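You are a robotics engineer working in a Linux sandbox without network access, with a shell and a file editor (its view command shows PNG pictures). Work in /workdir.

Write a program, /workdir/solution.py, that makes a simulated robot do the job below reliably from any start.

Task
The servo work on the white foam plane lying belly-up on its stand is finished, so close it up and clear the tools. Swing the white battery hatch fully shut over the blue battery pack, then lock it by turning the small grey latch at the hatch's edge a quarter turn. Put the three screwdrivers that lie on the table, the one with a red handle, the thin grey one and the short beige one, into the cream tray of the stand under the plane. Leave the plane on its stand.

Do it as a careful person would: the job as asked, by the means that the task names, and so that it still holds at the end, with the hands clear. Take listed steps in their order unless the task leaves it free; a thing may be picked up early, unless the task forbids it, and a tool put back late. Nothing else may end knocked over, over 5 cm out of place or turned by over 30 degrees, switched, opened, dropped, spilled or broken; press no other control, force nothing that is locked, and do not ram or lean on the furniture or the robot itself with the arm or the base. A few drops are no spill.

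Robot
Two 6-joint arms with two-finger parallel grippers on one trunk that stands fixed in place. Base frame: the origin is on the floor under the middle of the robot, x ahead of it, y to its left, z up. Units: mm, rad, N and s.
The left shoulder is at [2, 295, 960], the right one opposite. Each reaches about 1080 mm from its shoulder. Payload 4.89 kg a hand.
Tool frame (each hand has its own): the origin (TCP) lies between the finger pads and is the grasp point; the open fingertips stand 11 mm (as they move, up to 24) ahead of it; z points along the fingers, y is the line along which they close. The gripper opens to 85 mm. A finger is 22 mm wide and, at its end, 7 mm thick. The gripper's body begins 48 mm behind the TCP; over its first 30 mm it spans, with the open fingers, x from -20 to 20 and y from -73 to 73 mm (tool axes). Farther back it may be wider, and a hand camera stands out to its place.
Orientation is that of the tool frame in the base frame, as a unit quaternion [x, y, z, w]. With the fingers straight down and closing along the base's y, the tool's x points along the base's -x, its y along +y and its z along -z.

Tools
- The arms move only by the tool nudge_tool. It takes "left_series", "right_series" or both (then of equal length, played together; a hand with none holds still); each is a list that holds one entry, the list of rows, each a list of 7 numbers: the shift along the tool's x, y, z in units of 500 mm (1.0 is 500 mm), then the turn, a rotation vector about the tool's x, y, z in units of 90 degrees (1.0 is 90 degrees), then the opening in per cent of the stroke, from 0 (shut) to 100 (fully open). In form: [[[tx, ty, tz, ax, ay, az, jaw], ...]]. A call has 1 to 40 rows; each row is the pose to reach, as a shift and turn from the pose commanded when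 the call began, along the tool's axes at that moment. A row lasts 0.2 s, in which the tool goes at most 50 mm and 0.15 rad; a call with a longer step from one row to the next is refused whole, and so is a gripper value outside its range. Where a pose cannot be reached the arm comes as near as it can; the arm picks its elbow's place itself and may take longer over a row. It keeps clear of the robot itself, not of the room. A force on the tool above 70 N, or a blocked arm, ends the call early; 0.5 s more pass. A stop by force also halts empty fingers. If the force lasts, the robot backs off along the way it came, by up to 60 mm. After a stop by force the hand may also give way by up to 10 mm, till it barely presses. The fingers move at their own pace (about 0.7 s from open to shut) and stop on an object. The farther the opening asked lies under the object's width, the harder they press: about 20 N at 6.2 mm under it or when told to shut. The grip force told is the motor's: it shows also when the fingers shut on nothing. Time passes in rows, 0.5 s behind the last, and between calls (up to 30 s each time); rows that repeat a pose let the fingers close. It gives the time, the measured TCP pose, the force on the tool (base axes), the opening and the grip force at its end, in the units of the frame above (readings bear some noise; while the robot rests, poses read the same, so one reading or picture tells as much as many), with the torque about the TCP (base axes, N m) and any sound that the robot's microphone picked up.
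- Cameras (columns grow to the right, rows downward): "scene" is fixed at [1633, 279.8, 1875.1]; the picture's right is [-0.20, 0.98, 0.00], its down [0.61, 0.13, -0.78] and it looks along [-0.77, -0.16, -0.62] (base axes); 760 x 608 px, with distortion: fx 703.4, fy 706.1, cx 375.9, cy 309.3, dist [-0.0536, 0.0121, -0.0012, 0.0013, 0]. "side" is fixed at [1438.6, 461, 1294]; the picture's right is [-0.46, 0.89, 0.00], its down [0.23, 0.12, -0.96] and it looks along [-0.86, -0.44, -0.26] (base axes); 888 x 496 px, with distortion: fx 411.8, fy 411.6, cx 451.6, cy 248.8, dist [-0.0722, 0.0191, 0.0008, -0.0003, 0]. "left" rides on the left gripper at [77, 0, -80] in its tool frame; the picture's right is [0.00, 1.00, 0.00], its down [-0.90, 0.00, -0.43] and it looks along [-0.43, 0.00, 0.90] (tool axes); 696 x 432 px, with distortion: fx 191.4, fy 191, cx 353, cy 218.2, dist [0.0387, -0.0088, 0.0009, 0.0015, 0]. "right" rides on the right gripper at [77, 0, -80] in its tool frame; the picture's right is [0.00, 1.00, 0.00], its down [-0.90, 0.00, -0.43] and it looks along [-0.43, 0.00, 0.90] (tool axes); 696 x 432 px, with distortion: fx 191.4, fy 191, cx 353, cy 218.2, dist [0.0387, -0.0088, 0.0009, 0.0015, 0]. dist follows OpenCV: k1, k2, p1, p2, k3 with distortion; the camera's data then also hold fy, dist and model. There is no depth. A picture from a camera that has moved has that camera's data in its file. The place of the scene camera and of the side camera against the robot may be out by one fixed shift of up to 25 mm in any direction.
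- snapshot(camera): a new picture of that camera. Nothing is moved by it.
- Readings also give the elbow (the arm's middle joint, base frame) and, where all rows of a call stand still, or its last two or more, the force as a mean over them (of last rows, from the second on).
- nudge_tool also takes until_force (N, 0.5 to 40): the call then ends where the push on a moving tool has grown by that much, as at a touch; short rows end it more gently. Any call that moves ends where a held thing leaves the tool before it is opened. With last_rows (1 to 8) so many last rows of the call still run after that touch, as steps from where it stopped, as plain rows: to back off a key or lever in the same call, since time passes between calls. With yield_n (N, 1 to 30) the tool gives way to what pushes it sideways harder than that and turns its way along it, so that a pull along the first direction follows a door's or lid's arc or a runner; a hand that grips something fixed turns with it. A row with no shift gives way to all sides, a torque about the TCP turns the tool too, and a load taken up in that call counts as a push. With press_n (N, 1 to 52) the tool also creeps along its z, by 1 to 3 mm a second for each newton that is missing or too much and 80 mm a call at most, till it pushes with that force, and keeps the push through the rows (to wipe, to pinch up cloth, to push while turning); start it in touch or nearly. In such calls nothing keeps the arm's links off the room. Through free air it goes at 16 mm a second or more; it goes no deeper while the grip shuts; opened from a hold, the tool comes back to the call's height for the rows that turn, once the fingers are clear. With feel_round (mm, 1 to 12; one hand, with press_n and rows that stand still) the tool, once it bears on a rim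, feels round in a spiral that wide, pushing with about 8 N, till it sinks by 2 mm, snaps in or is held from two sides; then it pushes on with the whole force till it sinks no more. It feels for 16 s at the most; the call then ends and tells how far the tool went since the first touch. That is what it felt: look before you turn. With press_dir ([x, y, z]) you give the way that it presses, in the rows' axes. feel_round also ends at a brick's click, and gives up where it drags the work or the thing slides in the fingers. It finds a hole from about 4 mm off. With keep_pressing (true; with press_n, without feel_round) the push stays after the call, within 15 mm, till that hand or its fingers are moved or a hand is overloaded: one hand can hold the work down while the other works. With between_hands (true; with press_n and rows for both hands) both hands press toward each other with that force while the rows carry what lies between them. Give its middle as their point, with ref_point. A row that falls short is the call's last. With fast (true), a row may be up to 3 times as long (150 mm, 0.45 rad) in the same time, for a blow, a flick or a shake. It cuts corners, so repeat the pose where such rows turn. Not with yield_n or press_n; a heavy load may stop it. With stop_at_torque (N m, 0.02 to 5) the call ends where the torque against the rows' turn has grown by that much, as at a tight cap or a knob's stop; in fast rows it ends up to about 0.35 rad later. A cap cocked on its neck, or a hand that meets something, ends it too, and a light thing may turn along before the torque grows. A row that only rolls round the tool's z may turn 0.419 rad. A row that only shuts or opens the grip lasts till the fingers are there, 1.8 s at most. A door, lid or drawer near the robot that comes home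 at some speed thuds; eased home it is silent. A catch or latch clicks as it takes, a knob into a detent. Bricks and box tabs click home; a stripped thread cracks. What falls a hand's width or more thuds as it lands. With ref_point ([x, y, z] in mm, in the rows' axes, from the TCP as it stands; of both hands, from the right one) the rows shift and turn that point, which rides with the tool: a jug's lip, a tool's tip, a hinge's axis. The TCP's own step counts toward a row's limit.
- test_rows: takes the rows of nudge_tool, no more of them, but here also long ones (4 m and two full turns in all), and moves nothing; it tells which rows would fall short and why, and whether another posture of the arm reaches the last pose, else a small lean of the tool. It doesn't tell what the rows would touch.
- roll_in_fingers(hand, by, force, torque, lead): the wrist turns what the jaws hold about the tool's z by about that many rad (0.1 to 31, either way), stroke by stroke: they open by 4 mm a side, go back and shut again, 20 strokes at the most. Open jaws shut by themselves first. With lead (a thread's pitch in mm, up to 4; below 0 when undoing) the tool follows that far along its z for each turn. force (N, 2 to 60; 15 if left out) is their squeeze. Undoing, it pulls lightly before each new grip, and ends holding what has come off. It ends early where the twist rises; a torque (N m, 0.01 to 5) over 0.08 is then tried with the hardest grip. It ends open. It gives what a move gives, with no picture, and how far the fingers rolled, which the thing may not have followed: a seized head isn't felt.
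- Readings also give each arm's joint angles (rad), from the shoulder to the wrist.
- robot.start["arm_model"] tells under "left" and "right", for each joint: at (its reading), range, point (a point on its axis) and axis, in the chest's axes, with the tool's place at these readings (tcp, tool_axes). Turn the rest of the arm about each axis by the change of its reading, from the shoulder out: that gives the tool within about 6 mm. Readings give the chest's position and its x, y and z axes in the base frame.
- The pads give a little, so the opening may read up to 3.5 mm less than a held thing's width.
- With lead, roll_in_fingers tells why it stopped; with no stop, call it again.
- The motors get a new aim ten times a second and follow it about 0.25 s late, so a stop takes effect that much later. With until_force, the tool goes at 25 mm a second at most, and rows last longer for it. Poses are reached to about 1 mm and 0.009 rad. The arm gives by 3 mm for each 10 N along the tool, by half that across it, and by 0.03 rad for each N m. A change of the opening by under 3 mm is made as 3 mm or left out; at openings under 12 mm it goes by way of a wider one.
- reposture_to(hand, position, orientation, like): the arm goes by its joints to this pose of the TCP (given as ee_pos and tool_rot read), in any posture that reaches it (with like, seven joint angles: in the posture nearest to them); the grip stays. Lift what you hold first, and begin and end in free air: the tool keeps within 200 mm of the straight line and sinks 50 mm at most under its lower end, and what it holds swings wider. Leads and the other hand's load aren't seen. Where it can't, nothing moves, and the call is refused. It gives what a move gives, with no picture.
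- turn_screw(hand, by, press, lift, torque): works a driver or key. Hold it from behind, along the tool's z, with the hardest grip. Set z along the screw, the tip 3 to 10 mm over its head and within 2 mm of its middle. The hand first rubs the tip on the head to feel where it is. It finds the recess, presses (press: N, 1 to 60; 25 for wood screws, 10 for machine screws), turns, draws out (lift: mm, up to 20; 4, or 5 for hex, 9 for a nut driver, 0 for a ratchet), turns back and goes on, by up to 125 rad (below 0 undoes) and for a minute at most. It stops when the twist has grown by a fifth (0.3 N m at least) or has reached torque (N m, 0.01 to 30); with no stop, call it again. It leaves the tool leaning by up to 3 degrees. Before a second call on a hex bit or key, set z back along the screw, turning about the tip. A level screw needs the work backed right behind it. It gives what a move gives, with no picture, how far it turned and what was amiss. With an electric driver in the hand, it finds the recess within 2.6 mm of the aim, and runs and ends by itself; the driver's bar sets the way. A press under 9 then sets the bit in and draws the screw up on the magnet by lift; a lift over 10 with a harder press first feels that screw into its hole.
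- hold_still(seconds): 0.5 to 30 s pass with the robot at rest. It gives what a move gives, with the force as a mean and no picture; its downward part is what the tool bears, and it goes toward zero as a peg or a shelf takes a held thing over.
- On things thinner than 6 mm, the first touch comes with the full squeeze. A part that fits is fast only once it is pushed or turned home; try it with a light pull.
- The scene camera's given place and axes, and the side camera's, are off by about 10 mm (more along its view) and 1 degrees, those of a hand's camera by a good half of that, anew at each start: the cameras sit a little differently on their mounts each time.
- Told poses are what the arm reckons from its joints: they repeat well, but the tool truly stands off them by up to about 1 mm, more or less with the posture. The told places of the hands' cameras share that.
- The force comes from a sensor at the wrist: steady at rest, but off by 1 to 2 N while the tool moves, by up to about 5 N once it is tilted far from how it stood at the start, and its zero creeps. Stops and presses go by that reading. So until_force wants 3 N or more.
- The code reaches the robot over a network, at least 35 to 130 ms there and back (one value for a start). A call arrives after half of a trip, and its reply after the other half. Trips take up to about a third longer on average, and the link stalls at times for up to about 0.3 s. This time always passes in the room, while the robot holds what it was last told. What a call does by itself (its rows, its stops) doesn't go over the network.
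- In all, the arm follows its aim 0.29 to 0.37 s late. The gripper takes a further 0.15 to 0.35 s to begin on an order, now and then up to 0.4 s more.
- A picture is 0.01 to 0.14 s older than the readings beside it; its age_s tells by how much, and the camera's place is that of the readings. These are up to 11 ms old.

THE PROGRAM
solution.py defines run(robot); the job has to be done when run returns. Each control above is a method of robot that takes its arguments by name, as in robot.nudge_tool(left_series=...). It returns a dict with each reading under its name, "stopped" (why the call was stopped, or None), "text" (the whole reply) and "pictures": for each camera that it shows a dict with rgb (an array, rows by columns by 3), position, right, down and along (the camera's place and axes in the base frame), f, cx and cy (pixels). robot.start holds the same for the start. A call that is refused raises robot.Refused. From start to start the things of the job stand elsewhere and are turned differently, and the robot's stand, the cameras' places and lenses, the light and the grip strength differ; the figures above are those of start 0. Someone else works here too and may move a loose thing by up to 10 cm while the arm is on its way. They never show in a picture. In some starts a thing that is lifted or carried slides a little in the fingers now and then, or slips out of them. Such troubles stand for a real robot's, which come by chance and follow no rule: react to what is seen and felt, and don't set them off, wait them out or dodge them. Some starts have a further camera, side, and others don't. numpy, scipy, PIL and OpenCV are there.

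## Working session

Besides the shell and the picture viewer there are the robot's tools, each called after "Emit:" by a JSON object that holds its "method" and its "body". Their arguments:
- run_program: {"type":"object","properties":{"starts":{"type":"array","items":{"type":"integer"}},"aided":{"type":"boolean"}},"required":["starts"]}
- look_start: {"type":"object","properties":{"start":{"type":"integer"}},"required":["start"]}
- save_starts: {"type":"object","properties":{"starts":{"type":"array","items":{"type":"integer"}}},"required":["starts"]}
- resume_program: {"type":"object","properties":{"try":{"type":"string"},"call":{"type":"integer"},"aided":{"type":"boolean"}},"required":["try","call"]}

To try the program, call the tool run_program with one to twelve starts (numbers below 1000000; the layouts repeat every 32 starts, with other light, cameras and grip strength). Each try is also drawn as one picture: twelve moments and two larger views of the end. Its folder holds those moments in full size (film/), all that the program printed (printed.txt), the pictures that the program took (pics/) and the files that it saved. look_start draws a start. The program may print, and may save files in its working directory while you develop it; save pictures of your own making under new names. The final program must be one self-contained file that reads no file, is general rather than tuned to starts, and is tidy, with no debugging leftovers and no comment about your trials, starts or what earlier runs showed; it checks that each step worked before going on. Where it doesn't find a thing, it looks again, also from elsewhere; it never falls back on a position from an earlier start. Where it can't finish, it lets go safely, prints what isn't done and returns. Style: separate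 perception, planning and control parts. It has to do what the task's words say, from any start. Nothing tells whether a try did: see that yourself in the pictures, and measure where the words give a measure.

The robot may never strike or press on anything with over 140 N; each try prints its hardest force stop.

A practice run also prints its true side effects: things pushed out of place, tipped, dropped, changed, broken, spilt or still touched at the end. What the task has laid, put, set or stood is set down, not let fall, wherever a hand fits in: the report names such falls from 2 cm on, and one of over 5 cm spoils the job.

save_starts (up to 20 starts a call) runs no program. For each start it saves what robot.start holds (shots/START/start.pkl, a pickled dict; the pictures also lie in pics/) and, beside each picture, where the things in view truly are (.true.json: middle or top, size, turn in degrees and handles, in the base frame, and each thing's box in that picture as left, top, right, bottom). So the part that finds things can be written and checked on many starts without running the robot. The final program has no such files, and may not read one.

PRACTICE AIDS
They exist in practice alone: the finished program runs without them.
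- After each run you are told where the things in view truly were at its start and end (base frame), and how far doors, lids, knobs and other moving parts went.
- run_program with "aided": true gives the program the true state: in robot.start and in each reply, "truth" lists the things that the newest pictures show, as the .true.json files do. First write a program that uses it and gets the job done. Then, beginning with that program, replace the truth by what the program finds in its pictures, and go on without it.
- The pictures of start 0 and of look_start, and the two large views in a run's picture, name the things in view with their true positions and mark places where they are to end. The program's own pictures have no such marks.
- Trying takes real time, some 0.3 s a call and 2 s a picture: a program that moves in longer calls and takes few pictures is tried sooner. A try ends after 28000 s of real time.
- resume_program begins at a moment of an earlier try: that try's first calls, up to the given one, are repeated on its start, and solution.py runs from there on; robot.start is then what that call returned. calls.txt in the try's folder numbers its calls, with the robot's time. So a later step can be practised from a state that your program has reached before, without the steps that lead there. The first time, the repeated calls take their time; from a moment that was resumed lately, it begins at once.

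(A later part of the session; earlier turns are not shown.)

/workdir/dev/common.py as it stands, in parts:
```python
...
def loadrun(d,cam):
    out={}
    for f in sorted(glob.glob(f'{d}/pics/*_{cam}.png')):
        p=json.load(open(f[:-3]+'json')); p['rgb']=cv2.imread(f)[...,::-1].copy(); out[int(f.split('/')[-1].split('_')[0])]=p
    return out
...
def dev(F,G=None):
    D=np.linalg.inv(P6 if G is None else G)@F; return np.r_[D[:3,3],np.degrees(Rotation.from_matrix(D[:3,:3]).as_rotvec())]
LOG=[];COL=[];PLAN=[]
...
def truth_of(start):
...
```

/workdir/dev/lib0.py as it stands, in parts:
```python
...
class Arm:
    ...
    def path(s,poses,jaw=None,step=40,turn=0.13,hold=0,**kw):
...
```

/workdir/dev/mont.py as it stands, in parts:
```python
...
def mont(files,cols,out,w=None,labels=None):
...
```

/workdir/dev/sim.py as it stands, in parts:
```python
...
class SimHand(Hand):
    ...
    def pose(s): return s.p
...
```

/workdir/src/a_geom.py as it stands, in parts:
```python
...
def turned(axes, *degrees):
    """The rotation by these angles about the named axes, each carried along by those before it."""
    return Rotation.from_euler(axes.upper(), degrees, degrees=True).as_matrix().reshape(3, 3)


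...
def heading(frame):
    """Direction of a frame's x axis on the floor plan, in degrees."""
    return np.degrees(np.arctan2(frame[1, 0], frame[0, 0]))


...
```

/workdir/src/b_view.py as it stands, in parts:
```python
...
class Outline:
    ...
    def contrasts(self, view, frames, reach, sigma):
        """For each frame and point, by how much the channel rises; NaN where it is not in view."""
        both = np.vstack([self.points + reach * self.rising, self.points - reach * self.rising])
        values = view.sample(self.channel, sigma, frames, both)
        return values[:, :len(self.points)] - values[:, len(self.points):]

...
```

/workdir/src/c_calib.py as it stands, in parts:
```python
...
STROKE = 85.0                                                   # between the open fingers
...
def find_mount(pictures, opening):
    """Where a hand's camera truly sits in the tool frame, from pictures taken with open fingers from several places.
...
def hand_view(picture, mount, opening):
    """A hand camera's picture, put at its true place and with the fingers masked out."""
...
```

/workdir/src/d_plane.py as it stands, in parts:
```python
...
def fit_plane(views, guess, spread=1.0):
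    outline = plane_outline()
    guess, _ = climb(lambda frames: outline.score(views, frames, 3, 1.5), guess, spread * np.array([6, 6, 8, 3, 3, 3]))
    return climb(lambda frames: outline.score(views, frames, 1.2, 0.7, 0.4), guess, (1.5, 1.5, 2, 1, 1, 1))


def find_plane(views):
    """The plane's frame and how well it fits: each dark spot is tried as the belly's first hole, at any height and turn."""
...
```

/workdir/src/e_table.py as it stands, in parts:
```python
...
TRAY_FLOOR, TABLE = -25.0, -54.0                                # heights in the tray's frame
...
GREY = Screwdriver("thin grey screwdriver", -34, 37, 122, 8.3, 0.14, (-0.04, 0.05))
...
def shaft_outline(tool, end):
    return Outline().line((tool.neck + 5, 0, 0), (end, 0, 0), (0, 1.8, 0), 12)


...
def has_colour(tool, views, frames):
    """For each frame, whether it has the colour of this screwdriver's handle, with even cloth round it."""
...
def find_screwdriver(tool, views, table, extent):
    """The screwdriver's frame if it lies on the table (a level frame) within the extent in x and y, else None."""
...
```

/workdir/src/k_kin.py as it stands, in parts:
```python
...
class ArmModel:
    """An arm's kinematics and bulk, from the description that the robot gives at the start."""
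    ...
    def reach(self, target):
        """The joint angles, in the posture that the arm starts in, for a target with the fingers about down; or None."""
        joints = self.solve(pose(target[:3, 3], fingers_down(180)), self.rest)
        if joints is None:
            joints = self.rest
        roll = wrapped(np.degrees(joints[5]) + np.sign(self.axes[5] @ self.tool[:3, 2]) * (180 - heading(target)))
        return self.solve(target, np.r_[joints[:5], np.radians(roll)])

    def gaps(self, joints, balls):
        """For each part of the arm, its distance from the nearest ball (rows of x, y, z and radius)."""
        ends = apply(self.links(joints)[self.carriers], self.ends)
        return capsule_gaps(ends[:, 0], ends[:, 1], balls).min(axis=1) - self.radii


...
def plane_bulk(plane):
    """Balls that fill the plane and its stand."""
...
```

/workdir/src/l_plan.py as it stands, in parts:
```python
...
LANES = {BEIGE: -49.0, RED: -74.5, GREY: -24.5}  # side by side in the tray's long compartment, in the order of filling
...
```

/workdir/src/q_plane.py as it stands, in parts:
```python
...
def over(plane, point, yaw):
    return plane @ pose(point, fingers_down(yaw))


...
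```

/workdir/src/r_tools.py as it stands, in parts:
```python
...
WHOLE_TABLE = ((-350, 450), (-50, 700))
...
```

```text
truly, at the start (base frame, mm): battery hatch middle [686.0, -105.0, 1166.0], turned to 80.0 degrees (shut 0.0, open 165.0); hatch latch middle [615.0, -51.0, 1131.0], turned to 90.0 degrees (shut 0.0, open 90.0); flat screwdriver middle [754.0, 426.0, 770.0], turned -28.0 degrees; parts tray middle [705.0, -36.0, 797.0], turned 168.0 degrees; fine screwdriver middle [681.0, 267.0, 768.0], turned 135.0 degrees; pocket screwdriver middle [605.0, 202.0, 766.0], turned 135.0 degrees; right main wheel middle [611.0, 73.0, 1200.0], turned to -0.2 degrees (shut 0.0, open 360.0); elevator link adjuster middle [211.0, -20.0, 1092.0], turned to 360.0 degrees (shut 0.0, open 1080.0); elevator middle [173.0, 25.0, 1068.0], turned to 3.0 degrees (shut 0.0, open 30.0); rudder middle [146.0, 33.0, 976.0], turned to -3.0 degrees (shut 0.0, open 35.0)
truly, at the end (base frame, mm): battery hatch middle [691.0, -66.0, 1121.0], turned to -0.0 degrees (shut 0.0, open 165.0); hatch latch middle [617.0, -55.0, 1131.0], turned to 0.3 degrees (shut 0.0, open 90.0); flat screwdriver middle [643.0, 33.0, 798.0], turned -101.0 degrees; parts tray middle [704.0, -35.0, 797.0], turned 169.0 degrees; fine screwdriver middle [694.0, 27.0, 797.0], turned -101.0 degrees; pocket screwdriver middle [675.0, 52.0, 795.0], turned -100.0 degrees; left main wheel middle [567.0, -176.0, 1192.0], turned to -0.1 degrees (shut 0.0, open 360.0); right main wheel middle [611.0, 72.0, 1200.0], turned to -0.0 degrees (shut 0.0, open 360.0); elevator trim slider middle [907.0, 146.0, 815.0], slid to 0.0 (shut -9.0, open 9.0); foam trainer plane middle [554.0, -41.0, 1037.0], turned 170.0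 degrees; elevator stick middle [925.0, 115.0, 831.0], turned to -0.0 degrees (shut 0.0, open 25.0); servo tester knob middle [855.0, 425.0, 785.0], turned to -120.0 degrees (shut -120.0, open 120.0); servo horn middle [813.0, 459.0, 788.0], turned to -45.0 degrees (shut 0.0, open 60.0); transmitter power switch middle [949.0, 159.0, 814.0], slid to 11.0 (shut 0.0, open 11.0); servo tester middle [849.0, 431.0, 773.0], turned 135.0 degrees; aileron gimbal middle [925.0, 115.0, 802.0], turned to 0.0 degrees (shut 0.0, open 25.0)
truly, parts that move: battery hatch turns from 0 (shut) to 165 (open) degrees: 80 at the start, -0 to 80 on the way, -0 at the end; hatch latch turns from 0 (shut) to 90 (open) degrees: 90 at the start, 0.3 to 90 on the way, 0.3 at the end; right main wheel turns from 0 (shut) to 360 (open) degrees: -0.2 at the start, -0.2 to -0 on the way, -0 at the end; elevator link adjuster turns from 0 (shut) to 1080 (open) degrees: 360 at the start, 360 to 360 on the way, 360 at the end; elevator turns from 0 (shut) to 30 (open) degrees: 3 at the start, 3 to 3.4 on the way, 3.4 at the end; rudder turns from 0 (shut) to 35 (open) degrees: -3 at the start, -3 to -3 on the way, -3 at the end; left main wheel turns from 0 (shut) to 360 (open) degrees: -0.2 at the start, -0.2 to -0.1 on the way, -0.1 at the end; nose wheel turns from 0 (shut) to 360 (open) degrees: -0.2 at the start, -0.2 to -0.1 on the way, -0.1 at the end
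The hatch is shut and locked, and the three screwdrivers lie in the tray.

start 47: the program ran to its end; ended at 252 s after 125 calls; force stops 0; side effects: none; picture: runs/012_start47/film.png
truly, at the start (base frame, mm): battery hatch middle [721.0, -140.0, 1166.0], turned to 80.0 degrees (shut 0.0, open 165.0); hatch latch middle [650.0, -86.0, 1131.0], turned to 90.0 degrees (shut 0.0, open 90.0); flat screwdriver middle [779.0, 285.0, 770.0], turned -34.0 degrees; parts tray middle [741.0, -72.0, 797.0], turned 168.0 degrees; fine screwdriver middle [716.0, 232.0, 768.0], turned 135.0 degrees; pocket screwdriver middle [640.0, 166.0, 766.0], turned 135.0 degrees; elevator link adjuster middle [246.0, -55.0, 1092.0], turned to 360.0 degrees (shut 0.0, open 1080.0); left main wheel middle [603.0, -210.0, 1194.0], turned to -0.2 degrees (shut 0.0, open 360.0); elevator middle [209.0, -11.0, 1068.0], turned to 3.0 degrees (shut 0.0, open 30.0); rudder link adjuster middle [255.0, 10.0, 1033.0], turned to -360.0 degrees (shut 0.0, open 1080.0); right main wheel middle [646.0, 38.0, 1200.0], turned to -0.2 degrees (shut 0.0, open 360.0); foam trainer plane middle [589.0, -76.0, 1037.0], turned 170.0 degrees; battery strap middle [692.0, -115.0, 1086.0], its own corners [[696.0, -130.0, 1064.0], [680.0, -127.0, 1065.0], [688.0, -88.0, 1090.0], [704.0, -91.0, 1089.0]], 79% lying open; rudder middle [181.0, -3.0, 976.0], turned to -3.0 degrees (shut 0.0, open 35.0); battery pack middle [694.0, -108.0, 1074.0], turned 170.0 degrees
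truly, at the end (base frame, mm): battery hatch middle [727.0, -100.0, 1121.0], turned to -0.0 degrees (shut 0.0, open 165.0); hatch latch middle [653.0, -90.0, 1131.0], turned to 0.3 degrees (shut 0.0, open 90.0); flat screwdriver middle [677.0, -1.0, 798.0], turned -101.0 degrees; parts tray middle [739.0, -71.0, 797.0], turned 169.0 degrees; fine screwdriver middle [728.0, -8.0, 797.0], turned -101.0 degrees; pocket screwdriver middle [710.0, 18.0, 795.0], turned -99.0 degrees; left main wheel middle [603.0, -211.0, 1193.0], turned to -0.1 degrees (shut 0.0, open 360.0); right main wheel middle [646.0, 38.0, 1200.0], turned to -0.0 degrees (shut 0.0, open 360.0); elevator trim slider middle [942.0, 111.0, 815.0], slid to 0.0 (shut -9.0, open 9.0); foam trainer plane middle [589.0, -76.0, 1037.0], turned 170.0 degrees; elevator stick middle [960.0, 80.0, 831.0], turned to -0.0 degrees (shut 0.0, open 25.0); battery pack middle [695.0, -108.0, 1074.0], turned 170.0 degrees; servo tester knob middle [890.0, 390.0, 785.0], turned to -120.0 degrees (shut -120.0, open 120.0); servo horn middle [849.0, 424.0, 788.0], turned to -45.0 degrees (shut 0.0, open 60.0); transmitter power switch middle [984.0, 124.0, 814.0], slid to 11.0 (shut 0.0, open 11.0); battery strap middle [692.0, -115.0, 1085.0], its own corners [[697.0, -130.0, 1064.0], [681.0, -127.0, 1065.0], [689.0, -88.0, 1090.0], [704.0, -91.0, 1089.0]], 78% lying open
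truly, parts that move: battery hatch turns from 0 (shut) to 165 (open) degrees: 80 at the start, -0 to 80 on the way, -0 at the end; hatch latch turns from 0 (shut) to 90 (open) degrees: 90 at the start, 0.3 to 90 on the way, 0.3 at the end; elevator link adjuster turns from 0 (shut) to 1080 (open) degrees: 360 at the start, 360 to 360 on the way, 360 at the end; left main wheel turns from 0 (shut) to 360 (open) degrees: -0.2 at the start, -0.2 to -0.1 on the way, -0.1 at the end; elevator turns from 0 (shut) to 30 (open) degrees: 3 at the start, 3 to 3.4 on the way, 3.4 at the end; rudder link adjuster turns from 0 (shut) to 1080 (open) degrees: -360 at the start, -360 to -360 on the way, -360 at the end; right main wheel turns from 0 (shut) to 360 (open) degrees: -0.2 at the start, -0.2 to -0 on the way, -0 at the end; rudder turns from 0 (shut) to 35 (open) degrees: -3 at the start, -3 to -3 on the way, -3 at the end
The hatch is shut and locked, and the three screwdrivers lie in the tray.

start 48: the program ran to its end; ended at 235 s after 112 calls; force stops 0; side effects: none; picture: runs/012_start48/film.png
truly, at the start (base frame, mm): battery hatch middle [721.0, -140.0, 1166.0], turned to 80.0 degrees (shut 0.0, open 165.0); hatch latch middle [650.0, -86.0, 1131.0], turned to 90.0 degrees (shut 0.0, open 90.0); flat screwdriver middle [833.0, 347.0, 770.0], turned 152.0 degrees; parts tray middle [741.0, -72.0, 797.0], turned 168.0 degrees; fine screwdriver middle [716.0, 232.0, 768.0], turned 135.0 degrees; pocket screwdriver middle [640.0, 166.0, 766.0], turned 135.0 degrees; elevator link adjuster middle [246.0, -55.0, 1092.0], turned to 360.0 degrees (shut 0.0, open 1080.0); left main wheel middle [603.0, -210.0, 1194.0], turned to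 -0.2 degrees (shut 0.0, open 360.0); elevator middle [209.0, -11.0, 1068.0], turned to 3.0 degrees (shut 0.0, open 30.0); rudder link adjuster middle [255.0, 10.0, 1033.0], turned to -360.0 degrees (shut 0.0, open 1080.0); right main wheel middle [646.0, 38.0, 1200.0], turned to -0.2 degrees (shut 0.0, open 360.0); foam trainer plane middle [589.0, -76.0, 1037.0], turned 170.0 degrees; rudder middle [181.0, -3.0, 976.0], turned to -3.0 degrees (shut 0.0, open 35.0); battery strap middle [692.0, -115.0, 1086.0], its own corners [[696.0, -130.0, 1064.0], [680.0, -127.0, 1065.0], [688.0, -88.0, 1090.0], [704.0, -91.0, 1089.0]], 79% lying open; battery pack middle [694.0, -108.0, 1074.0], turned 170.0 degrees
truly, at the end (base frame, mm): battery hatch middle [726.0, -100.0, 1121.0], turned to -0.0 degrees (shut 0.0, open 165.0); hatch latch middle [652.0, -90.0, 1131.0], turned to 0.5 degrees (shut 0.0, open 90.0); flat screwdriver middle [678.0, -1.0, 798.0], turned -101.0 degrees; parts tray middle [739.0, -71.0, 797.0], turned 169.0 degrees; fine screwdriver middle [729.0, -9.0, 797.0], turned -101.0 degrees; pocket screwdriver middle [709.0, 17.0, 795.0], turned -98.0 degrees; left main wheel middle [602.0, -210.0, 1193.0], turned to -0.1 degrees (shut 0.0, open 360.0); right main wheel middle [645.0, 38.0, 1200.0], turned to -0.1 degrees (shut 0.0, open 360.0); elevator trim slider middle [942.0, 111.0, 815.0], slid to 0.0 (shut -9.0, open 9.0); foam trainer plane middle [588.0, -76.0, 1037.0], turned 170.0 degrees; elevator stick middle [960.0, 80.0, 831.0], turned to -0.0 degrees (shut 0.0, open 25.0); servo tester knob middle [890.0, 390.0, 785.0], turned to -120.0 degrees (shut -120.0, open 120.0); servo horn middle [849.0, 424.0, 788.0], turned to -45.0 degrees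 (shut 0.0, open 60.0); transmitter power switch middle [984.0, 124.0, 814.0], slid to 11.0 (shut 0.0, open 11.0); servo tester middle [884.0, 396.0, 773.0], turned 135.0 degrees; aileron gimbal middle [960.0, 80.0, 802.0], turned to 0.0 degrees (shut 0.0, open 25.0)
truly, parts that move: battery hatch turns from 0 (shut) to 165 (open) degrees: 80 at the start, -0 to 80 on the way, -0 at the end; hatch latch turns from 0 (shut) to 90 (open) degrees: 90 at the start, 0.5 to 90 on the way, 0.5 at the end; elevator link adjuster turns from 0 (shut) to 1080 (open) degrees: 360 at the start, 360 to 360 on the way, 360 at the end; left main wheel turns from 0 (shut) to 360 (open) degrees: -0.2 at the start, -0.2 to -0.1 on the way, -0.1 at the end; elevator turns from 0 (shut) to 30 (open) degrees: 3 at the start, 3 to 3.4 on the way, 3.4 at the end; rudder link adjuster turns from 0 (shut) to 1080 (open) degrees: -360 at the start, -360 to -360 on the way, -360 at the end; right main wheel turns from 0 (shut) to 360 (open) degrees: -0.2 at the start, -0.2 to -0.1 on the way, -0.1 at the end; rudder turns from 0 (shut) to 35 (open) degrees: -3 at the start, -3 to -3 on the way, -3 at the end
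The hatch is shut and locked, and the three screwdrivers lie in the tray.
```

```bash
cd /workdir && for s in 38 44 45 47; do echo == $s; grep -v '^leg' runs/012_start$s/notes.txt | cut -c1-150; done
```

```text
== 38
  .. t=29.8 F=[0.3, -0.4, 1.7] open=0.0/26.6 stop= 13 (right): FELT; the c ['heard: thud']
  room right 8.75 part 0 t 36.00 
  room right 7.62 part 0 t 39.40 
hatch 0.11 0.50 [649.1 -88.3 1124.9 yaw -9.7]
latch turn [-0.2 -0.0 28.5 yaw -179.4] t=53.5 F=[-1.6, -1.5, 1.5] open=4.0/33.3 stop=None 
  room right 7.82 part 0 t 60.50 
  room right 5.92 part 0 t 64.00 
latch 90.50 -0.50 [649.2 -88.7 1124.9 yaw -9.9]
tray [743.9 -70.8 813.6 yaw -11.1] 0.68 [76.9 -4.7 -85.8 yaw 89.6]
plan beige [657.8 148.6 765.6 yaw 135.4] [0 29.00 180 -10 0 0 15.70 15.70]
seen beige [656.3 151.1 765.6 yaw 136.6]
  room left 8.19 part 7 t 105.30 
touch True [-0.0 -0.2 1.3 yaw 0.1] t=105.3 F=[-0.8, -0.3, 2.3] open=29.1/0.1 stop= 22 (left): FELT; the co 
grip [0.4 0.5 -2.1 yaw -0.1] t=108.8 F=[-1.1, -0.2, 0.5] open=0.0/28.7 stop=None 
plan beige [615.1 89.6 767.2 yaw 135.2] [9 29.00 0 20 0 0 9.12 9.12]
  room left 10.30 part 5 t 137.50 
seen beige [613.4 90.4 767.2 yaw 137.3]
  room left 9.61 part 5 t 140.30 
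  room left 4.26 part 6 t 148.00 
touch True [0.3 0.3 2.8 yaw -0.0] t=148.0 F=[-1.6, -0.1, 2.0] open=29.4/0.0 stop= 22 (left): FELT; the co 
  room left 10.59 part 6 t 149.20 
  room left 11.12 part 6 t 151.50 
grip [0.4 -0.3 -0.2 yaw 0.3] t=151.5 F=[-1.0, -0.2, 0.7] open=13.9/36.6 stop=None 
  room left 10.88 part 4 t 153.70 
laid True [-0.6 -0.7 -0.1 yaw -0.2] -0.08 t=168.7 F=[-0.1, 0.0, 1.1] open=13.9/36.6 stop= 24 (left): FELT; the co 
tray again [-0.3 0.7 0.0 yaw 0.0] 0.70
in tray beige [-49.6 109.6 -18.5 yaw -89.4] 0.88 [0.88] [0.88]
plan red [798.5 274.5 771.0 yaw 6.5] [0 36.00 180 -5 0 0 18.00 18.00]
seen red [798.5 274.6 771.0 yaw 6.6]
touch True [0.0 0.7 3.5 yaw -0.3] t=198.4 F=[-0.3, -0.9, 0.7] open=35.6/0.0 stop= 22 (left): FELT; the co 
grip [0.5 -0.5 0.6 yaw 0.2] t=201.7 F=[0.1, -0.2, -0.4] open=22.0/37.1 stop=None 
laid True [-0.0 -0.1 0.7 yaw -0.3] -0.72 t=218.1 F=[-0.3, -0.6, 0.8] open=22.0/37.0 stop= 24 (left): FELT; the co 
tray again [-2.3 0.7 0.0 yaw 0.4] 0.73
in tray red [-76.4 96.7 -15.0 yaw -88.7] 0.87 [0.89] [0.87]
tray again [-2.2 1.0 0.0 yaw 0.3] 0.72
in tray grey [-32.9 16.9 -16.7 yaw 98.7] 0.39 [0.39] [0.58]
tray again [28.4 1.2 0.0 yaw 0.6] 0.49
in tray grey [55.0 140.1 -16.7 yaw -176.5] 0.53 [0.53] [0.54]
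== 44
  .. t=31.0 F=[0.2, -0.2, 0.9] open=0.0/31.7 stop= 14 (right): FELT; the c ['heard: thud']
  room right 10.99 part 0 t 32.30 
tray [742.2 -71.0 813.5 yaw -11.3] 0.76 [71.7 -0.1 -66.1 yaw 89.4]
plan beige [657.3 148.9 765.5 yaw 135.3] [0 29.00 0 10 0 0 16.10 16.10]
seen beige [657.4 149.0 765.5 yaw 136.4]
touch True [-0.4 0.6 0.9 yaw -0.2] t=72.4 F=[0.1, 0.3, 1.8] open=29.2/0.3 stop= 21 (left): FELT; the co 
grip [0.2 -0.1 -3.8 yaw -0.0] t=75.8 F=[-0.1, -0.2, 3.5] open=13.2/41.9 stop=None 
  .. t=77.2 F=[-0.4, 0.3, 1.1] open=0.0/32.6 stop= 5 (left): the held thing left the tool; the commanded pose is now the measured one 
tray again [0.1 7.3 0.0 yaw 0.1] 0.75
in tray beige [1.2 -29.4 -18.5 yaw -83.1] 0.61 [0.61] [0.61]
plan red [949.3 315.8 771.1 yaw -131.0] [0 36.00 180 0 0 -4 18.00 17.39]
seen red [947.7 313.4 771.1 yaw -129.8]
touch True [0.5 -0.2 3.6 yaw -0.3] t=99.5 F=[-0.3, 0.7, 1.1] open=36.4/0.5 stop= 23 (left): FELT; the co 
grip [0.6 -0.3 0.3 yaw 0.2] t=103.0 F=[0.7, 0.2, 0.0] open=22.1/41.6 stop=None 
laid True [-1.0 -0.6 -8.7 yaw 0.0] 8.77 t=117.1 F=[-0.2, -1.5, 1.5] open=22.1/41.9 stop= 19 (left): FELT; the co 
tray again [-0.4 1.5 0.0 yaw -0.2] 0.73
in tray red [-73.6 89.6 -15.0 yaw -89.1] 0.90 [0.91] [0.9]
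plan grey [746.1 201.5 768.8 yaw 135.8] [0 32.60 180 0 0 0 18.00 18.00]
seen grey [745.8 202.9 768.8 yaw 135.9]
touch True [-0.3 -0.6 3.0 yaw -0.0] t=144.6 F=[0.1, -0.2, 1.2] open=33.1/0.2 stop= 22 (left): FELT; the co 
grip [-0.6 0.4 -0.3 yaw -0.0] t=148.2 F=[-0.1, 0.6, 0.1] open=0.0/32.4 stop=None 
plan grey [791.1 269.1 768.8 yaw 134.1] [0 32.60 180 0 0 0 18.00 18.00]
seen grey [790.6 269.8 768.8 yaw 133.8]
touch True [-0.2 -0.1 2.6 yaw -0.0] t=187.3 F=[-0.1, 0.7, 1.2] open=32.4/0.4 stop= 22 (left): FELT; the co 
grip [-0.5 -0.4 0.1 yaw -0.1] t=191.0 F=[0.3, 0.7, 0.7] open=18.0/41.8 stop=None 
laid True [-1.3 0.4 -14.2 yaw -0.1] 14.20 t=208.9 F=[-1.0, -1.9, 1.1] open=17.2/41.6 stop= 17 (left): FELT; the co 
laid True [0.0 -0.0 -0.3 yaw -0.0] 0.30 t=230.2 F=[0.3, 0.1, 1.3] open=17.2/41.8 stop= 38 (left): FELT; the co 
tray again [-0.3 -5.1 0.0 yaw -0.1] 0.78
in tray grey [20.6 135.5 -16.7 yaw -178.8] 0.41 [0.41] [0.43]
tray again [-0.1 -0.2 0.0 yaw 0.0] 0.75
in tray grey [15.7 138.3 -16.7 yaw -176.4] 0.50 [0.5] [0.5]
plan grey [792.4 270.5 769.2 yaw 134.9] [0 32.60 180 0 0 0 18.00 17.30]
seen grey [793.0 271.0 769.2 yaw 135.0]
touch True [0.0 0.1 3.1 yaw -0.0] t=274.1 F=[-0.5, 0.7, 2.4] open=32.4/0.0 stop= 22 (left): FELT; the co 
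grip [0.3 -0.0 0.4 yaw -0.0] t=277.4 F=[0.1, 0.6, 0.5] open=18.0/41.6 stop=None 
laid True [-0.6 0.3 0.9 yaw 0.3] -0.90 t=296.7 F=[0.3, 0.4, 2.0] open=18.0/42.0 stop= 24 (left): FELT; the co 
tray again [-0.2 -0.1 0.0 yaw -0.0] 0.85
in tray grey [-27.3 102.6 -16.7 yaw -88.8] 0.87 [0.92] [0.87]
== 45
  .. t=29.7 F=[-0.2, -0.3, 1.7] open=0.0/11.8 stop= 13 (right): FELT; the c ['heard: thud']
hatch 0.36 1.00 [649.2 -88.4 1125.5 yaw -9.8]
latch turn [0.0 -0.0 29.0 yaw -179.3] t=53.8 F=[-0.4, -0.6, 0.9] open=4.0/17.6 stop=None 
latch 92.00 -0.50 [649.2 -88.4 1124.9 yaw -9.8]
tray [736.9 -71.3 813.6 yaw -12.1] 0.59 [73.8 6.5 -78.2 yaw 90.5]
plan beige [656.1 149.5 765.6 yaw 134.0] [0 29.00 180 -10 0 0 13.52 13.52]
seen beige [655.8 149.7 765.6 yaw 135.4]
  room left 8.21 part 7 t 106.60 
touch True [0.1 0.5 1.3 yaw -0.1] t=106.6 F=[0.0, 1.0, 1.6] open=28.8/0.0 stop= 22 (left): FELT; the co 
grip [0.6 -0.3 -3.4 yaw -0.2] t=109.9 F=[0.6, 0.6, 2.8] open=13.7/21.0 stop=None 
laid True [-0.8 0.1 -3.3 yaw 0.1] 3.41 t=129.4 F=[-0.4, 0.1, 0.5] open=13.3/20.7 stop= 22 (left): FELT; the co 
tray again [1.8 0.7 0.0 yaw 0.0] 0.70
in tray beige [-45.7 100.7 -18.5 yaw -95.8] 0.86 [0.86] [0.86]
plan red [963.2 331.7 770.8 yaw -138.3] [-9 36.00 0 -5 0 -4 18.00 13.56]
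seen red [962.7 335.3 770.8 yaw -138.2]
touch True [0.2 0.2 3.6 yaw -0.5] t=157.2 F=[0.1, 0.2, 1.4] open=36.0/0.1 stop= 22 (left): FELT; the co 
grip [-0.3 0.0 0.4 yaw 0.2] t=160.7 F=[0.5, -0.1, -0.3] open=22.0/20.6 stop=None 
  .. t=165.8 F=[0.3, -0.1, 0.4] open=0.0/16.2 stop= 11 (left): the held thing left the tool; the commanded pose is now the measured one 
tray again [1.9 0.4 0.0 yaw 0.0] 0.72
in tray red [-48.8 108.1 -15.0 yaw -92.3] 0.27 [0.27] [0.27]
tray again [2.2 0.5 0.0 yaw -0.0] 0.62
in tray red [-48.3 108.2 -15.0 yaw -91.7] 0.28 [0.28] [0.28]
plan red [649.6 229.8 770.1 yaw -107.7] [0 36.00 180 -5 0 -4 18.00 18.00]
seen red [650.4 227.4 770.1 yaw -107.1]
touch True [0.2 -0.4 2.8 yaw -0.1] t=214.9 F=[-0.7, -0.5, 1.2] open=36.4/0.0 stop= 21 (left): FELT; the co 
grip [-0.0 -0.3 -0.3 yaw 0.3] t=218.2 F=[-0.8, -0.6, 0.2] open=22.0/20.6 stop=None 
laid True [-0.4 0.5 0.3 yaw 0.0] -0.26 t=232.3 F=[-0.2, -0.2, 0.8] open=21.6/20.6 stop= 24 (left): FELT; the co 
tray again [-1.4 1.0 0.0 yaw 0.5] 0.71
in tray red [-76.7 97.0 -15.0 yaw -90.8] 0.79 [0.89] [0.79]
tray again [-1.6 0.7 0.0 yaw 0.5] 0.72
in tray grey [70.7 137.7 -16.7 yaw -177.0] 0.51 [0.51] [0.51]
tray again [30.4 1.3 0.0 yaw 0.7] 0.45
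in tray grey [70.6 139.2 -16.7 yaw -176.7] 0.55 [0.55] [0.55]
== 47
  .. t=30.7 F=[-0.1, -0.3, 1.0] open=0.0/11.8 stop= 14 (right): FELT; the c ['heard: thud']
hatch 0.04 0.50 [649.4 -87.8 1125.5 yaw -9.9]
latch turn [0.6 -0.5 28.5 yaw -179.6] t=54.8 F=[-0.8, -0.6, 0.3] open=4.0/19.1 stop=None 
latch 91.00 -1.00 [649.7 -88.2 1125.3 yaw -9.9]
tray [740.2 -70.7 814.6 yaw -11.5] 0.78 [77.6 -0.4 -76.5 yaw 89.6]
plan beige [656.3 148.9 766.6 yaw 134.3] [0 29.00 180 0 -6 -4 18.00 18.00]
seen beige [655.1 150.6 766.6 yaw 135.5]
touch True [-0.2 0.1 1.9 yaw -0.2] t=105.7 F=[-0.6, -0.6, 0.5] open=28.7/0.1 stop= 21 (left): FELT; the co 
grip [-0.1 0.4 -1.4 yaw 0.3] t=109.2 F=[-1.3, 0.3, -0.2] open=13.2/22.0 stop=None 
laid True [0.1 0.4 -0.8 yaw -0.0] 0.83 t=127.7 F=[0.0, -0.5, 0.3] open=13.2/21.7 stop= 23 (left): FELT; the co 
tray again [0.5 0.5 0.0 yaw 0.0] 0.80
in tray beige [-52.8 102.7 -18.5 yaw -86.6] 0.95 [0.95] [0.95]
plan red [745.5 306.4 771.2 yaw -34.5] [0 36.00 180 -5 0 -4 18.00 18.00]
seen red [746.1 306.5 771.2 yaw -34.4]
touch True [-0.3 -0.1 4.0 yaw 0.2] t=163.0 F=[-0.3, -0.9, 0.1] open=37.0/0.1 stop= 22 (left): FELT; the co 
grip [0.4 -0.4 0.6 yaw -0.3] t=166.5 F=[-0.6, -1.0, -0.9] open=22.1/21.2 stop=None 
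laid True [0.1 0.3 0.9 yaw -0.0] -0.89 t=181.3 F=[-0.2, -0.2, 1.0] open=22.1/21.9 stop= 24 (left): FELT; the co 
tray again [-1.5 0.9 0.0 yaw 0.6] 0.85
in tray red [-76.9 95.5 -15.0 yaw -89.6] 0.89 [0.91] [0.89]
plan grey [745.2 200.2 768.5 yaw 135.1] [0 32.60 180 -5 0 0 18.00 18.00]
seen grey [744.4 202.6 768.5 yaw 135.6]
touch True [-0.1 -0.7 2.6 yaw 0.1] t=220.1 F=[-0.3, -0.5, 0.8] open=32.7/0.1 stop= 22 (left): FELT; the co 
grip [0.1 0.2 -0.9 yaw -0.4] t=223.4 F=[0.1, -0.4, -0.5] open=18.2/22.0 stop=None 
laid True [-0.3 -0.1 -3.0 yaw -0.1] 3.02 t=242.2 F=[0.0, 0.0, 0.5] open=18.2/21.1 stop= 22 (left): FELT; the co 
tray again [-1.6 0.8 0.0 yaw 0.6] 0.83
in tray grey [-26.9 102.8 -16.7 yaw -88.9] 0.89 [0.96] [0.89]
```

```bash
cd /workdir && for s in 38 45; do ls runs/012_start$s/pics | grep left.png | tr '\n' ' '; echo; grep left runs/012_start$s/snaps.txt | awk '{printf "%s/%s ",$2,$3}'; echo; done; cat dev/mont.py; python3 - <<'EOF'
import pickle,json
for s in range(32):
    d=pickle.load(open(f'/workdir/shots/{s}/start.pkl','rb')); print(s,d['chest position'],end='; ')
EOF
```

```text
000_left.png 052_left.png 055_left.png 057_left.png 059_left.png 062_left.png 076_left.png 078_left.png 080_left.png 083_left.png 086_left.png 095_left.png 098_left.png 100_left.png 109_left.png 111_left.png 121_left.png 123_left.png 125_left.png 134_left.png 136_left.png 138_left.png 140_left.png 143_left.png 145_left.png 147_left.png 149_left.png 151_left.png 154_left.png 156_left.png 160_left.png 
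74.7/85.2 78.2/85.2 80.4/85.2 82.7/85.2 94.7/85.2 119.7/85.2 122.0/85.2 124.3/85.2 127.8/85.2 137.5/85.2 153.7/13.9 159.2/13.9 162.0/13.9 180.4/85.2 188.0/85.2 203.9/22.0 208.4/22.0 211.4/22.0 225.7/85.2 228.3/85.2 230.6/85.2 232.9/85.2 236.4/85.2 240.6/85.2 244.1/85.2 246.3/85.2 248.6/85.2 254.7/85.2 256.4/85.2 261.2/85.2 
000_left.png 053_left.png 056_left.png 058_left.png 060_left.png 063_left.png 073_left.png 076_left.png 078_left.png 087_left.png 090_left.png 099_left.png 102_left.png 106_left.png 109_left.png 111_left.png 113_left.png 115_left.png 118_left.png 120_left.png 122_left.png 125_left.png 127_left.png 129_left.png 139_left.png 141_left.png 143_left.png 151_left.png 153_left.png 156_left.png 158_left.png 160_left.png 162_left.png 165_left.png 167_left.png 169_left.png 171_left.png 173_left.png 178_left.png 
75.4/85.3 78.9/85.3 81.2/85.3 83.6/85.3 96.1/85.3 112.1/13.3 120.0/13.3 123.0/13.3 137.0/85.0 146.4/85.0 162.9/22.0 165.8/0.0 173.2/85.0 175.1/85.0 177.2/85.0 179.6/85.0 181.9/85.0 185.4/85.0 189.7/85.0 193.2/85.0 195.6/85.0 197.9/85.0 204.4/85.0 220.3/22.0 222.5/22.0 225.6/21.6 239.9/85.0 242.7/85.0 245.0/85.0 247.3/85.0 250.9/85.0 255.1/85.0 258.6/85.0 260.9/85.0 263.2/85.0 269.3/85.0 271.1/85.0 277.0/85.0 
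import cv2,numpy as np,sys
def mont(files,cols,out,w=None,labels=None):
    ims=[cv2.imread(f) if isinstance(f,str) else f for f in files]
    if w: ims=[cv2.resize(i,(w,int(i.shape[0]*w/i.shape[1])),interpolation=cv2.INTER_AREA if w<i.shape[1] else cv2.INTER_CUBIC) for i in ims]
    H=max(i.shape[0] for i in ims);W=max(i.shape[1] for i in ims)
    rows=(len(ims)+cols-1)//cols
    M=np.zeros((rows*H,cols*W,3),np.uint8)
    for k,i in enumerate(ims):
        r,c=divmod(k,cols); M[r*H:r*H+i.shape[0],c*W:c*W+i.shape[1]]=i
        if labels: cv2.putText(M,str(labels[k]),(c*W+4,r*H+18),0,0.6,(0,255,255),2)
    cv2.imwrite(out,M)
0 [-0.1, 0.1, 960.1]; 1 [0.0, 0.0, 960.0]; 2 [0.1, 0.0, 960.1]; 3 [-0.0, 0.1, 960.0]; 4 [0.1, -0.1, 960.1]; 5 [-0.0, -0.1, 959.9]; 6 [-0.0, 0.1, 960.1]; 7 [0.1, 0.0, 960.1]; 8 [-0.1, 0.0, 959.9]; 9 [0.0, 0.0, 959.8]; 10 [0.0, 0.2, 960.1]; 11 [-0.0, 0.1, 960.1]; 12 [0.1, 0.0, 959.8]; 13 [0.1, -0.0, 960.1]; 14 [-0.1, 0.1, 960.0]; 15 [-0.0, -0.0, 960.0]; 16 [0.0, 0.1, 960.0]; 17 [0.1, -0.1, 959.9]; 18 [-0.1, -0.0, 960.0]; 19 [-0.0, -0.0, 960.2]; 20 [0.2, -0.1, 959.8]; 21 [-0.1, -0.2, 960.1]; 22 [-0.1, 0.1, 960.1]; 23 [-0.0, 0.1, 960.0]; 24 [0.1, 0.1, 960.0]; 25 [-0.1, -0.1, 960.1]; 26 [0.1, -0.2, 960.1]; 27 [-0.0, 0.1, 959.9]; 28 [0.0, 0.0, 960.1]; 29 [0.1, 0.0, 960.2]; 30 [0.2, 0.0, 959.9]; 31 [-0.1, -0.1, 960.3]; 
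```

Emit:
{"method": "save_starts", "body": {"starts": [38,44,45]}}

```text
shots/38: start.pkl, pics/000_scene.true.json, pics/000_right.true.json, pics/000_left.true.json, pics/000_side.true.json
shots/44: start.pkl, pics/000_scene.true.json, pics/000_right.true.json, pics/000_left.true.json, pics/000_side.true.json
shots/45: start.pkl, pics/000_scene.true.json, pics/000_right.true.json, pics/000_left.true.json, pics/000_side.true.json
```

```bash
cd /workdir && cat > dev/t.py <<'EOF'
from common import *
ims=[];lab=[]
for s,ks in ((38,(136,138,140)),(45,(156,158,160))):
    for k in ks:
        ims.append(cv2.imread(f'runs/012_start{s}/pics/{k:03d}_left.png')[:330,120:580]); lab.append(f'{s}:{k}')
mont(ims,3,'/tmp/m.png',None,lab)
for s in (0,38,44,45,3):
    st=pickle.load(open(f'shots/{s}/start.pkl','rb')); arm=ArmModel(st,'right'); P=truth_of(s)['plane']; ob=plane_bulk(P)
    print(s,arm.rest,arm.ends[0].round())
    for pt,yaw in (((0, 0, 135), 150), ((0, -10, 135), 220), ((20, -30, 135), 270),((20, 0, 70), 180), ((65, 0, 65), 180), ((35, 10, 80), 270),((45,50,30),270),((0,0,28),270),((0,0,28),180)):
        q=arm.reach(over(P,pt,yaw)); print('  ',pt,yaw,q,arm.gaps(q,ob)[:3].round())
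EOF
python3 dev/t.py
```

```text
0 [ 0.38 -0.1   1.03  0.92  1.57  0.38] [[   9. -292.  960.]
 [ -32. -308. 1383.]]
   (0, 0, 135) 150 [0.29 0.56 0.52 1.04 1.53 0.99] [ 40. 195. 209.]
   (0, -10, 135) 220 [ 0.27  0.54  0.56  1.06  1.53 -0.25] [ 43. 201. 214.]
   (20, -30, 135) 270 [ 0.23  0.55  0.54  1.05  1.53 -1.16] [ 38. 198. 214.]
   (20, 0, 70) 180 [0.28 0.52 0.77 1.25 1.53 0.45] [ 46. 204. 164.]
   (65, 0, 65) 180 [0.25 0.64 0.59 1.19 1.53 0.43] [ 26. 178. 145.]
   (35, 10, 80) 270 [ 0.28  0.59  0.62  1.18  1.53 -1.11] [ 35. 188. 161.]
   (45, 50, 30) 270 [ 0.33  0.65  0.66  1.28  1.53 -1.07] [ 27. 173. 110.]
   (0, 0, 28) 270 [ 0.29  0.44  0.99  1.4   1.53 -1.1 ] [ 60. 219. 132.]
   (0, 0, 28) 180 [0.29 0.44 0.99 1.4  1.53 0.47] [ 60. 219. 132.]
38 [ 0.47 -0.05  1.08  1.04  1.57  0.47] [[  -2. -297.  960.]
 [ -20. -306. 1384.]]
   (0, 0, 135) 150 [0.29 0.56 0.52 1.04 1.53 0.99] [ 40. 195. 209.]
   (0, -10, 135) 220 [ 0.27  0.54  0.56  1.06  1.53 -0.25] [ 43. 200. 214.]
   (20, -30, 135) 270 [ 0.23  0.55  0.54  1.05  1.53 -1.16] [ 38. 198. 214.]
   (20, 0, 70) 180 [0.28 0.52 0.77 1.25 1.53 0.45] [ 46. 204. 164.]
   (65, 0, 65) 180 [0.25 0.64 0.59 1.19 1.53 0.43] [ 26. 178. 145.]
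   (35, 10, 80) 270 [ 0.28  0.59  0.62  1.18  1.53 -1.11] [ 35. 188. 161.]
   (45, 50, 30) 270 [ 0.33  0.65  0.66  1.28  1.53 -1.07] [ 27. 173. 110.]
   (0, 0, 28) 270 [ 0.29  0.44  0.99  1.4   1.53 -1.1 ] [ 60. 219. 132.]
   (0, 0, 28) 180 [0.29 0.44 0.99 1.4  1.53 0.47] [ 60. 219. 132.]
44 [-1.07 -0.54  1.46  0.93  1.57 -1.07] [[ 181. -353.  960.]
 [  76. -163. 1325.]]
   (0, 0, 135) 150 [0.29 0.56 0.52 1.04 1.53 0.99] [ 40. 195. 209.]
   (0, -10, 135) 220 [ 0.27  0.53  0.56  1.06  1.53 -0.25] [ 43. 201. 214.]
   (20, -30, 135) 270 [ 0.23  0.55  0.54  1.05  1.53 -1.16] [ 38. 198. 214.]
   (20, 0, 70) 180 [0.28 0.52 0.77 1.25 1.53 0.45] [ 46. 205. 164.]
   (65, 0, 65) 180 [0.25 0.64 0.59 1.19 1.53 0.43] [ 26. 178. 145.]
   (35, 10, 80) 270 [ 0.28  0.59  0.62  1.18  1.53 -1.11] [ 35. 188. 161.]
   (45, 50, 30) 270 [ 0.33  0.65  0.66  1.28  1.53 -1.07] [ 27. 174. 110.]
   (0, 0, 28) 270 [ 0.29  0.44  0.99  1.4   1.53 -1.1 ] [ 60. 219. 132.]
   (0, 0, 28) 180 [0.29 0.44 0.99 1.4  1.53 0.47] [ 60. 219. 132.]
45 [ 0.37 -0.14  1.13  0.99  1.57  0.37] [[   9. -292.  960.]
 [ -46. -313. 1381.]]
   (0, 0, 135) 150 [0.29 0.56 0.52 1.04 1.53 0.99] [ 40. 195. 209.]
   (0, -10, 135) 220 [ 0.27  0.54  0.56  1.06  1.53 -0.25] [ 43. 200. 214.]
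   (20, -30, 135) 270 [ 0.23  0.55  0.54  1.05  1.53 -1.16] [ 38. 198. 214.]
   (20, 0, 70) 180 [0.28 0.52 0.77 1.25 1.53 0.45] [ 46. 204. 164.]
   (65, 0, 65) 180 [0.25 0.64 0.59 1.19 1.53 0.43] [ 26. 178. 145.]
   (35, 10, 80) 270 [ 0.28  0.59  0.62  1.18  1.53 -1.11] [ 35. 188. 161.]
   (45, 50, 30) 270 [ 0.33  0.65  0.66  1.28  1.53 -1.07] [ 27. 173. 110.]
   (0, 0, 28) 270 [ 0.29  0.44  0.99  1.4   1.53 -1.1 ] [ 60. 219. 132.]
   (0, 0, 28) 180 [0.29 0.44 0.99 1.4  1.53 0.47] [ 60. 219. 132.]
3 [ 0.4  -0.12  1.1   0.99  1.57  0.39] [[   7. -293.  960.]
 [ -38. -311. 1382.]]
   (0, 0, 135) 150 [0.35 0.51 0.6  1.08 1.53 1.05] [ 59. 209. 211.]
   (0, -10, 135) 220 [ 0.34  0.48  0.64  1.1   1.53 -0.18] [ 62. 215. 216.]
   (20, -30, 135) 270 [ 0.3   0.49  0.64  1.09  1.53 -1.1 ] [ 60. 215. 219.]
   (20, 0, 70) 180 [0.34 0.47 0.84 1.28 1.53 0.52] [ 63. 217. 165.]
   (65, 0, 65) 180 [0.31 0.58 0.69 1.24 1.53 0.49] [ 50. 196. 150.]
   (35, 10, 80) 270 [ 0.35  0.54  0.71  1.22  1.53 -1.05] [ 55. 203. 164.]
   (45, 50, 30) 270 [ 0.39  0.61  0.73  1.31  1.52 -1.01] [ 47. 187. 112.]
   (0, 0, 28) 270 [ 0.36  0.4   1.05  1.42  1.53 -1.03] [ 73. 230. 132.]
   (0, 0, 28) 180 [0.36 0.4  1.05 1.42 1.53 0.54] [ 73. 230. 132.]
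```

View /tmp/m.png

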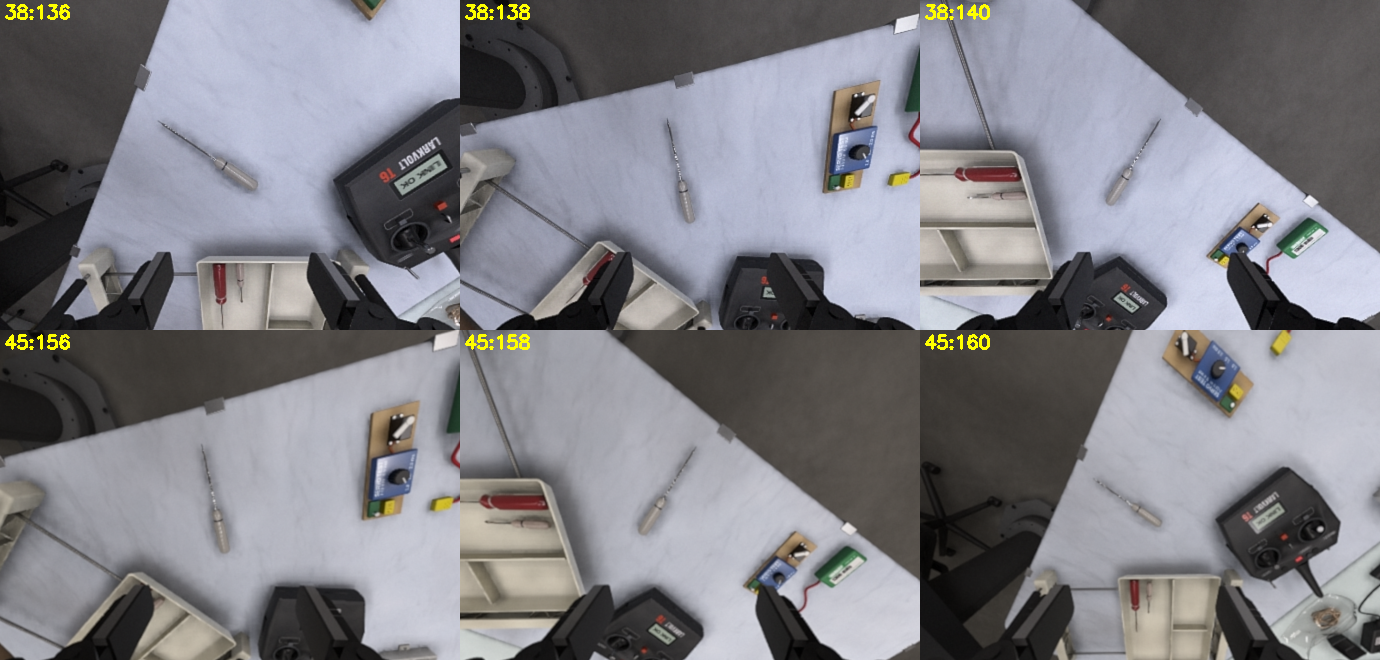

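```bash
cd /workdir && cat >> dev/common.py <<'EOF'

def rundata(d,side='left'):
    """[(key, picture, opening)], mount"""
    pics=loadrun(d,side); ks=sorted(pics)[1:]
    ops=[float(l.split()[2]) for l in open(d+'/snaps.txt') if l.startswith(side)]
    L=[(k,pics[k],o) for k,o in zip(ks,ops)]
    f=f'/tmp/mount_{d.replace("/","_")}_{side}.npy'
    if not os.path.exists(f): np.save(f,find_mount([p for k,p,o in L[:4 if side=='left' else 6]],STROKE)[0])
    return L,np.load(f)
def noted_tray(d):
    for l in open(d+'/notes.txt'):
        if l.startswith('tray ['):
            w=l.replace('[',' ').replace(']',' ').split(); return pose([float(x) for x in w[1:4]],turned('z',float(w[5])))
EOF
cat > dev/t.py <<'EOF'
from common import *
for s,groups in ((38,[(52,55,57,59),(136,138,140,143),(136,),(138,),(140,)]),(45,[(53,56,58,60),(153,156,158,160),(156,),(158,)])):
    d=f'runs/012_start{s}'; L,m=rundata(d); V={k:hand_view(p,m,o) for k,p,o in L}; T=noted_tray(d)
    tr=truth_of(s)
    for g in groups:
        LOG.clear(); f=find_screwdriver(GREY,[V[k] for k in g],T@pose((0,0,TABLE)),WHOLE_TABLE)
        b=min(LOG,key=lambda l:np.linalg.norm(l[1][:3,3]-tr[GREY][:3,3])+20*(1-l[1][:3,0]@tr[GREY][:3,0]))
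        print(s,g,f is not None,dev(b[1],tr[GREY])[[0,1,5]],b[2],has_colour(GREY,[V[k] for k in g],b[1][None]))
for s in (38,44,45,47,36):
    d=f'runs/012_start{s}'; L,m=rundata(d,'right')
    m3=find_mount([p for k,p,o in L[:3]],STROKE)[0]
    P,fit=find_plane([hand_view(p,m3,85) for k,p,o in L[:3]]); P2=fit_plane([hand_view(p,m,85) for k,p,o in L[3:6]],P)[0]
    t=truth_of(s)['plane']; print(s,dev(P,t),round(fit,2),dev(P2,t))
EOF
python3 dev/t.py
```

```text
38 (52, 55, 57, 59) True [1.03 0.66 0.83] [0.77 0.79 0.73 0.68 0.34 0.58] [ True]
38 (136, 138, 140, 143) False [1.15 0.49 0.8 ] [0.78 0.79 0.73 0.68 0.33 0.58] [ True]
38 (136,) True [1.81 0.76 0.62] [0.85 0.84 0.81 0.78 0.75 0.81] [ True]
38 (138,) True [0.73 0.6  3.33] [0.76 0.8  0.74 0.6  0.48 0.31] [ True]
38 (140,) False [ 0.1  -0.11  0.86] [0.78 0.8  0.72 0.67 0.15 0.68] [ True]
45 (53, 56, 58, 60) False [ 0.95  1.51 -0.49] [0.79 0.78 0.73 0.68 0.26 0.57] [ True]
45 (153, 156, 158, 160) False [ 2.01  1.48 -2.69] [0.79 0.79 0.73 0.69 0.31 0.58] [ True]
45 (156,) True [0.92 1.84 0.47] [0.78 0.79 0.76 0.62 0.48 0.16] [ True]
45 (158,) True [ 1.43  1.13 -2.53] [0.81 0.81 0.73 0.67 0.39 0.64] [ True]
38 [-7.51  3.09  4.35 -1.28 -0.03  2.37] 0.41 [-0.33  0.24 -0.57 -0.03  0.11  0.33]
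44 [-10.57   4.52   6.1   -1.47   0.09   3.71] 0.4 [-0.08 -0.25 -0.53  0.05  0.16  0.31]
45 [ 3.32 -5.02 -0.71 -0.18  0.05 -1.7 ] 0.41 [-0.2   0.21 -0.36 -0.19  0.14  0.27]
47 [ 5.9  -3.43 -2.53  0.99  0.04 -1.75] 0.41 [ 0.11  0.65 -0.24  0.11  0.    0.27]
36 [-4.23  1.96  1.   -0.48  0.33  1.45] 0.39 [-0.29  0.3  -0.79  0.16  0.14  0.3 ]
```

```bash
cd /workdir && ls runs | tr '\n' ' ' && cat > dev/sdstat.py <<'EOF'
from common import *
import multiprocessing as mp
def one(d):
    s=int(d.split('start')[1]); L,m=rundata(d); T=noted_tray(d); tr=truth_of(s); out=[]
    V=[hand_view(p,m,o) for k,p,o in L[:5]+L[-1:]]
    for v in V:
        v.channels['darkest']=cv2.erode(v.channels['light'],np.ones((3,3)))
        v.channels['dark2']=cv2.morphologyEx(v.channels['light'],cv2.MORPH_OPEN,np.ones((3,3)))
    for name,vs in (('survey',V[:4]),('v0',V[:1]),('v1',V[1:2]),('v2',V[2:3]),('v3',V[3:4]),('hover',V[4:5]),('end',V[5:])):
        for tool in LANES:
            LOG.clear(); find_screwdriver(tool,vs,T@pose((0,0,TABLE)),WHOLE_TABLE)
            for _,f,sc in list(LOG):
                e=dev(f,tr[tool]); ok=np.linalg.norm(e[:2])<8 and abs(e[5])<10
                alt=[]
                for ch in ('darkest','dark2'):
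                    for end in (tool.neck+30,tool.tip-8):
                        o=shaft_outline(tool,end); o.channel=ch
                        sh=np.tanh(np.array([o.contrasts(v,f[None],3,0.8) for v in vs])/0.1); alt.append(np.nansum(sh)/max(np.isfinite(sh).sum(),24))
                out.append((d,name,tool.name,ok,bool(has_colour(tool,vs,f[None])[0]),np.r_[sc,alt],(np.linalg.inv(T)@f)[:2,3],heading(np.linalg.inv(T)@f),e))
    return out
if __name__=='__main__':
    ds=[d for d in sorted(glob.glob('runs/01[0-9]_start*')) if os.path.exists(d+'/snaps.txt')]
    with mp.Pool(2) as p: R=sum(p.map(one,ds,1),[])
    pickle.dump(R,open('/tmp/sdstat.pkl','wb'))
EOF
time OMP_NUM_THREADS=1 timeout 570 python3 dev/sdstat.py
```

```text
003_start6 004_start6 005_start3 006_start3 007_start3 008_start12 008_start13 008_start23 008_start26 009_start12 010_start32 010_start33 010_start37 010_start39 010_start40 010_start60 011_start32 011_start40 012_start34 012_start35 012_start36 012_start38 012_start41 012_start42 012_start43 012_start44 012_start45 012_start46 012_start47 012_start48 
real	1m30.750s
user	2m51.627s
sys	0m4.821s
```

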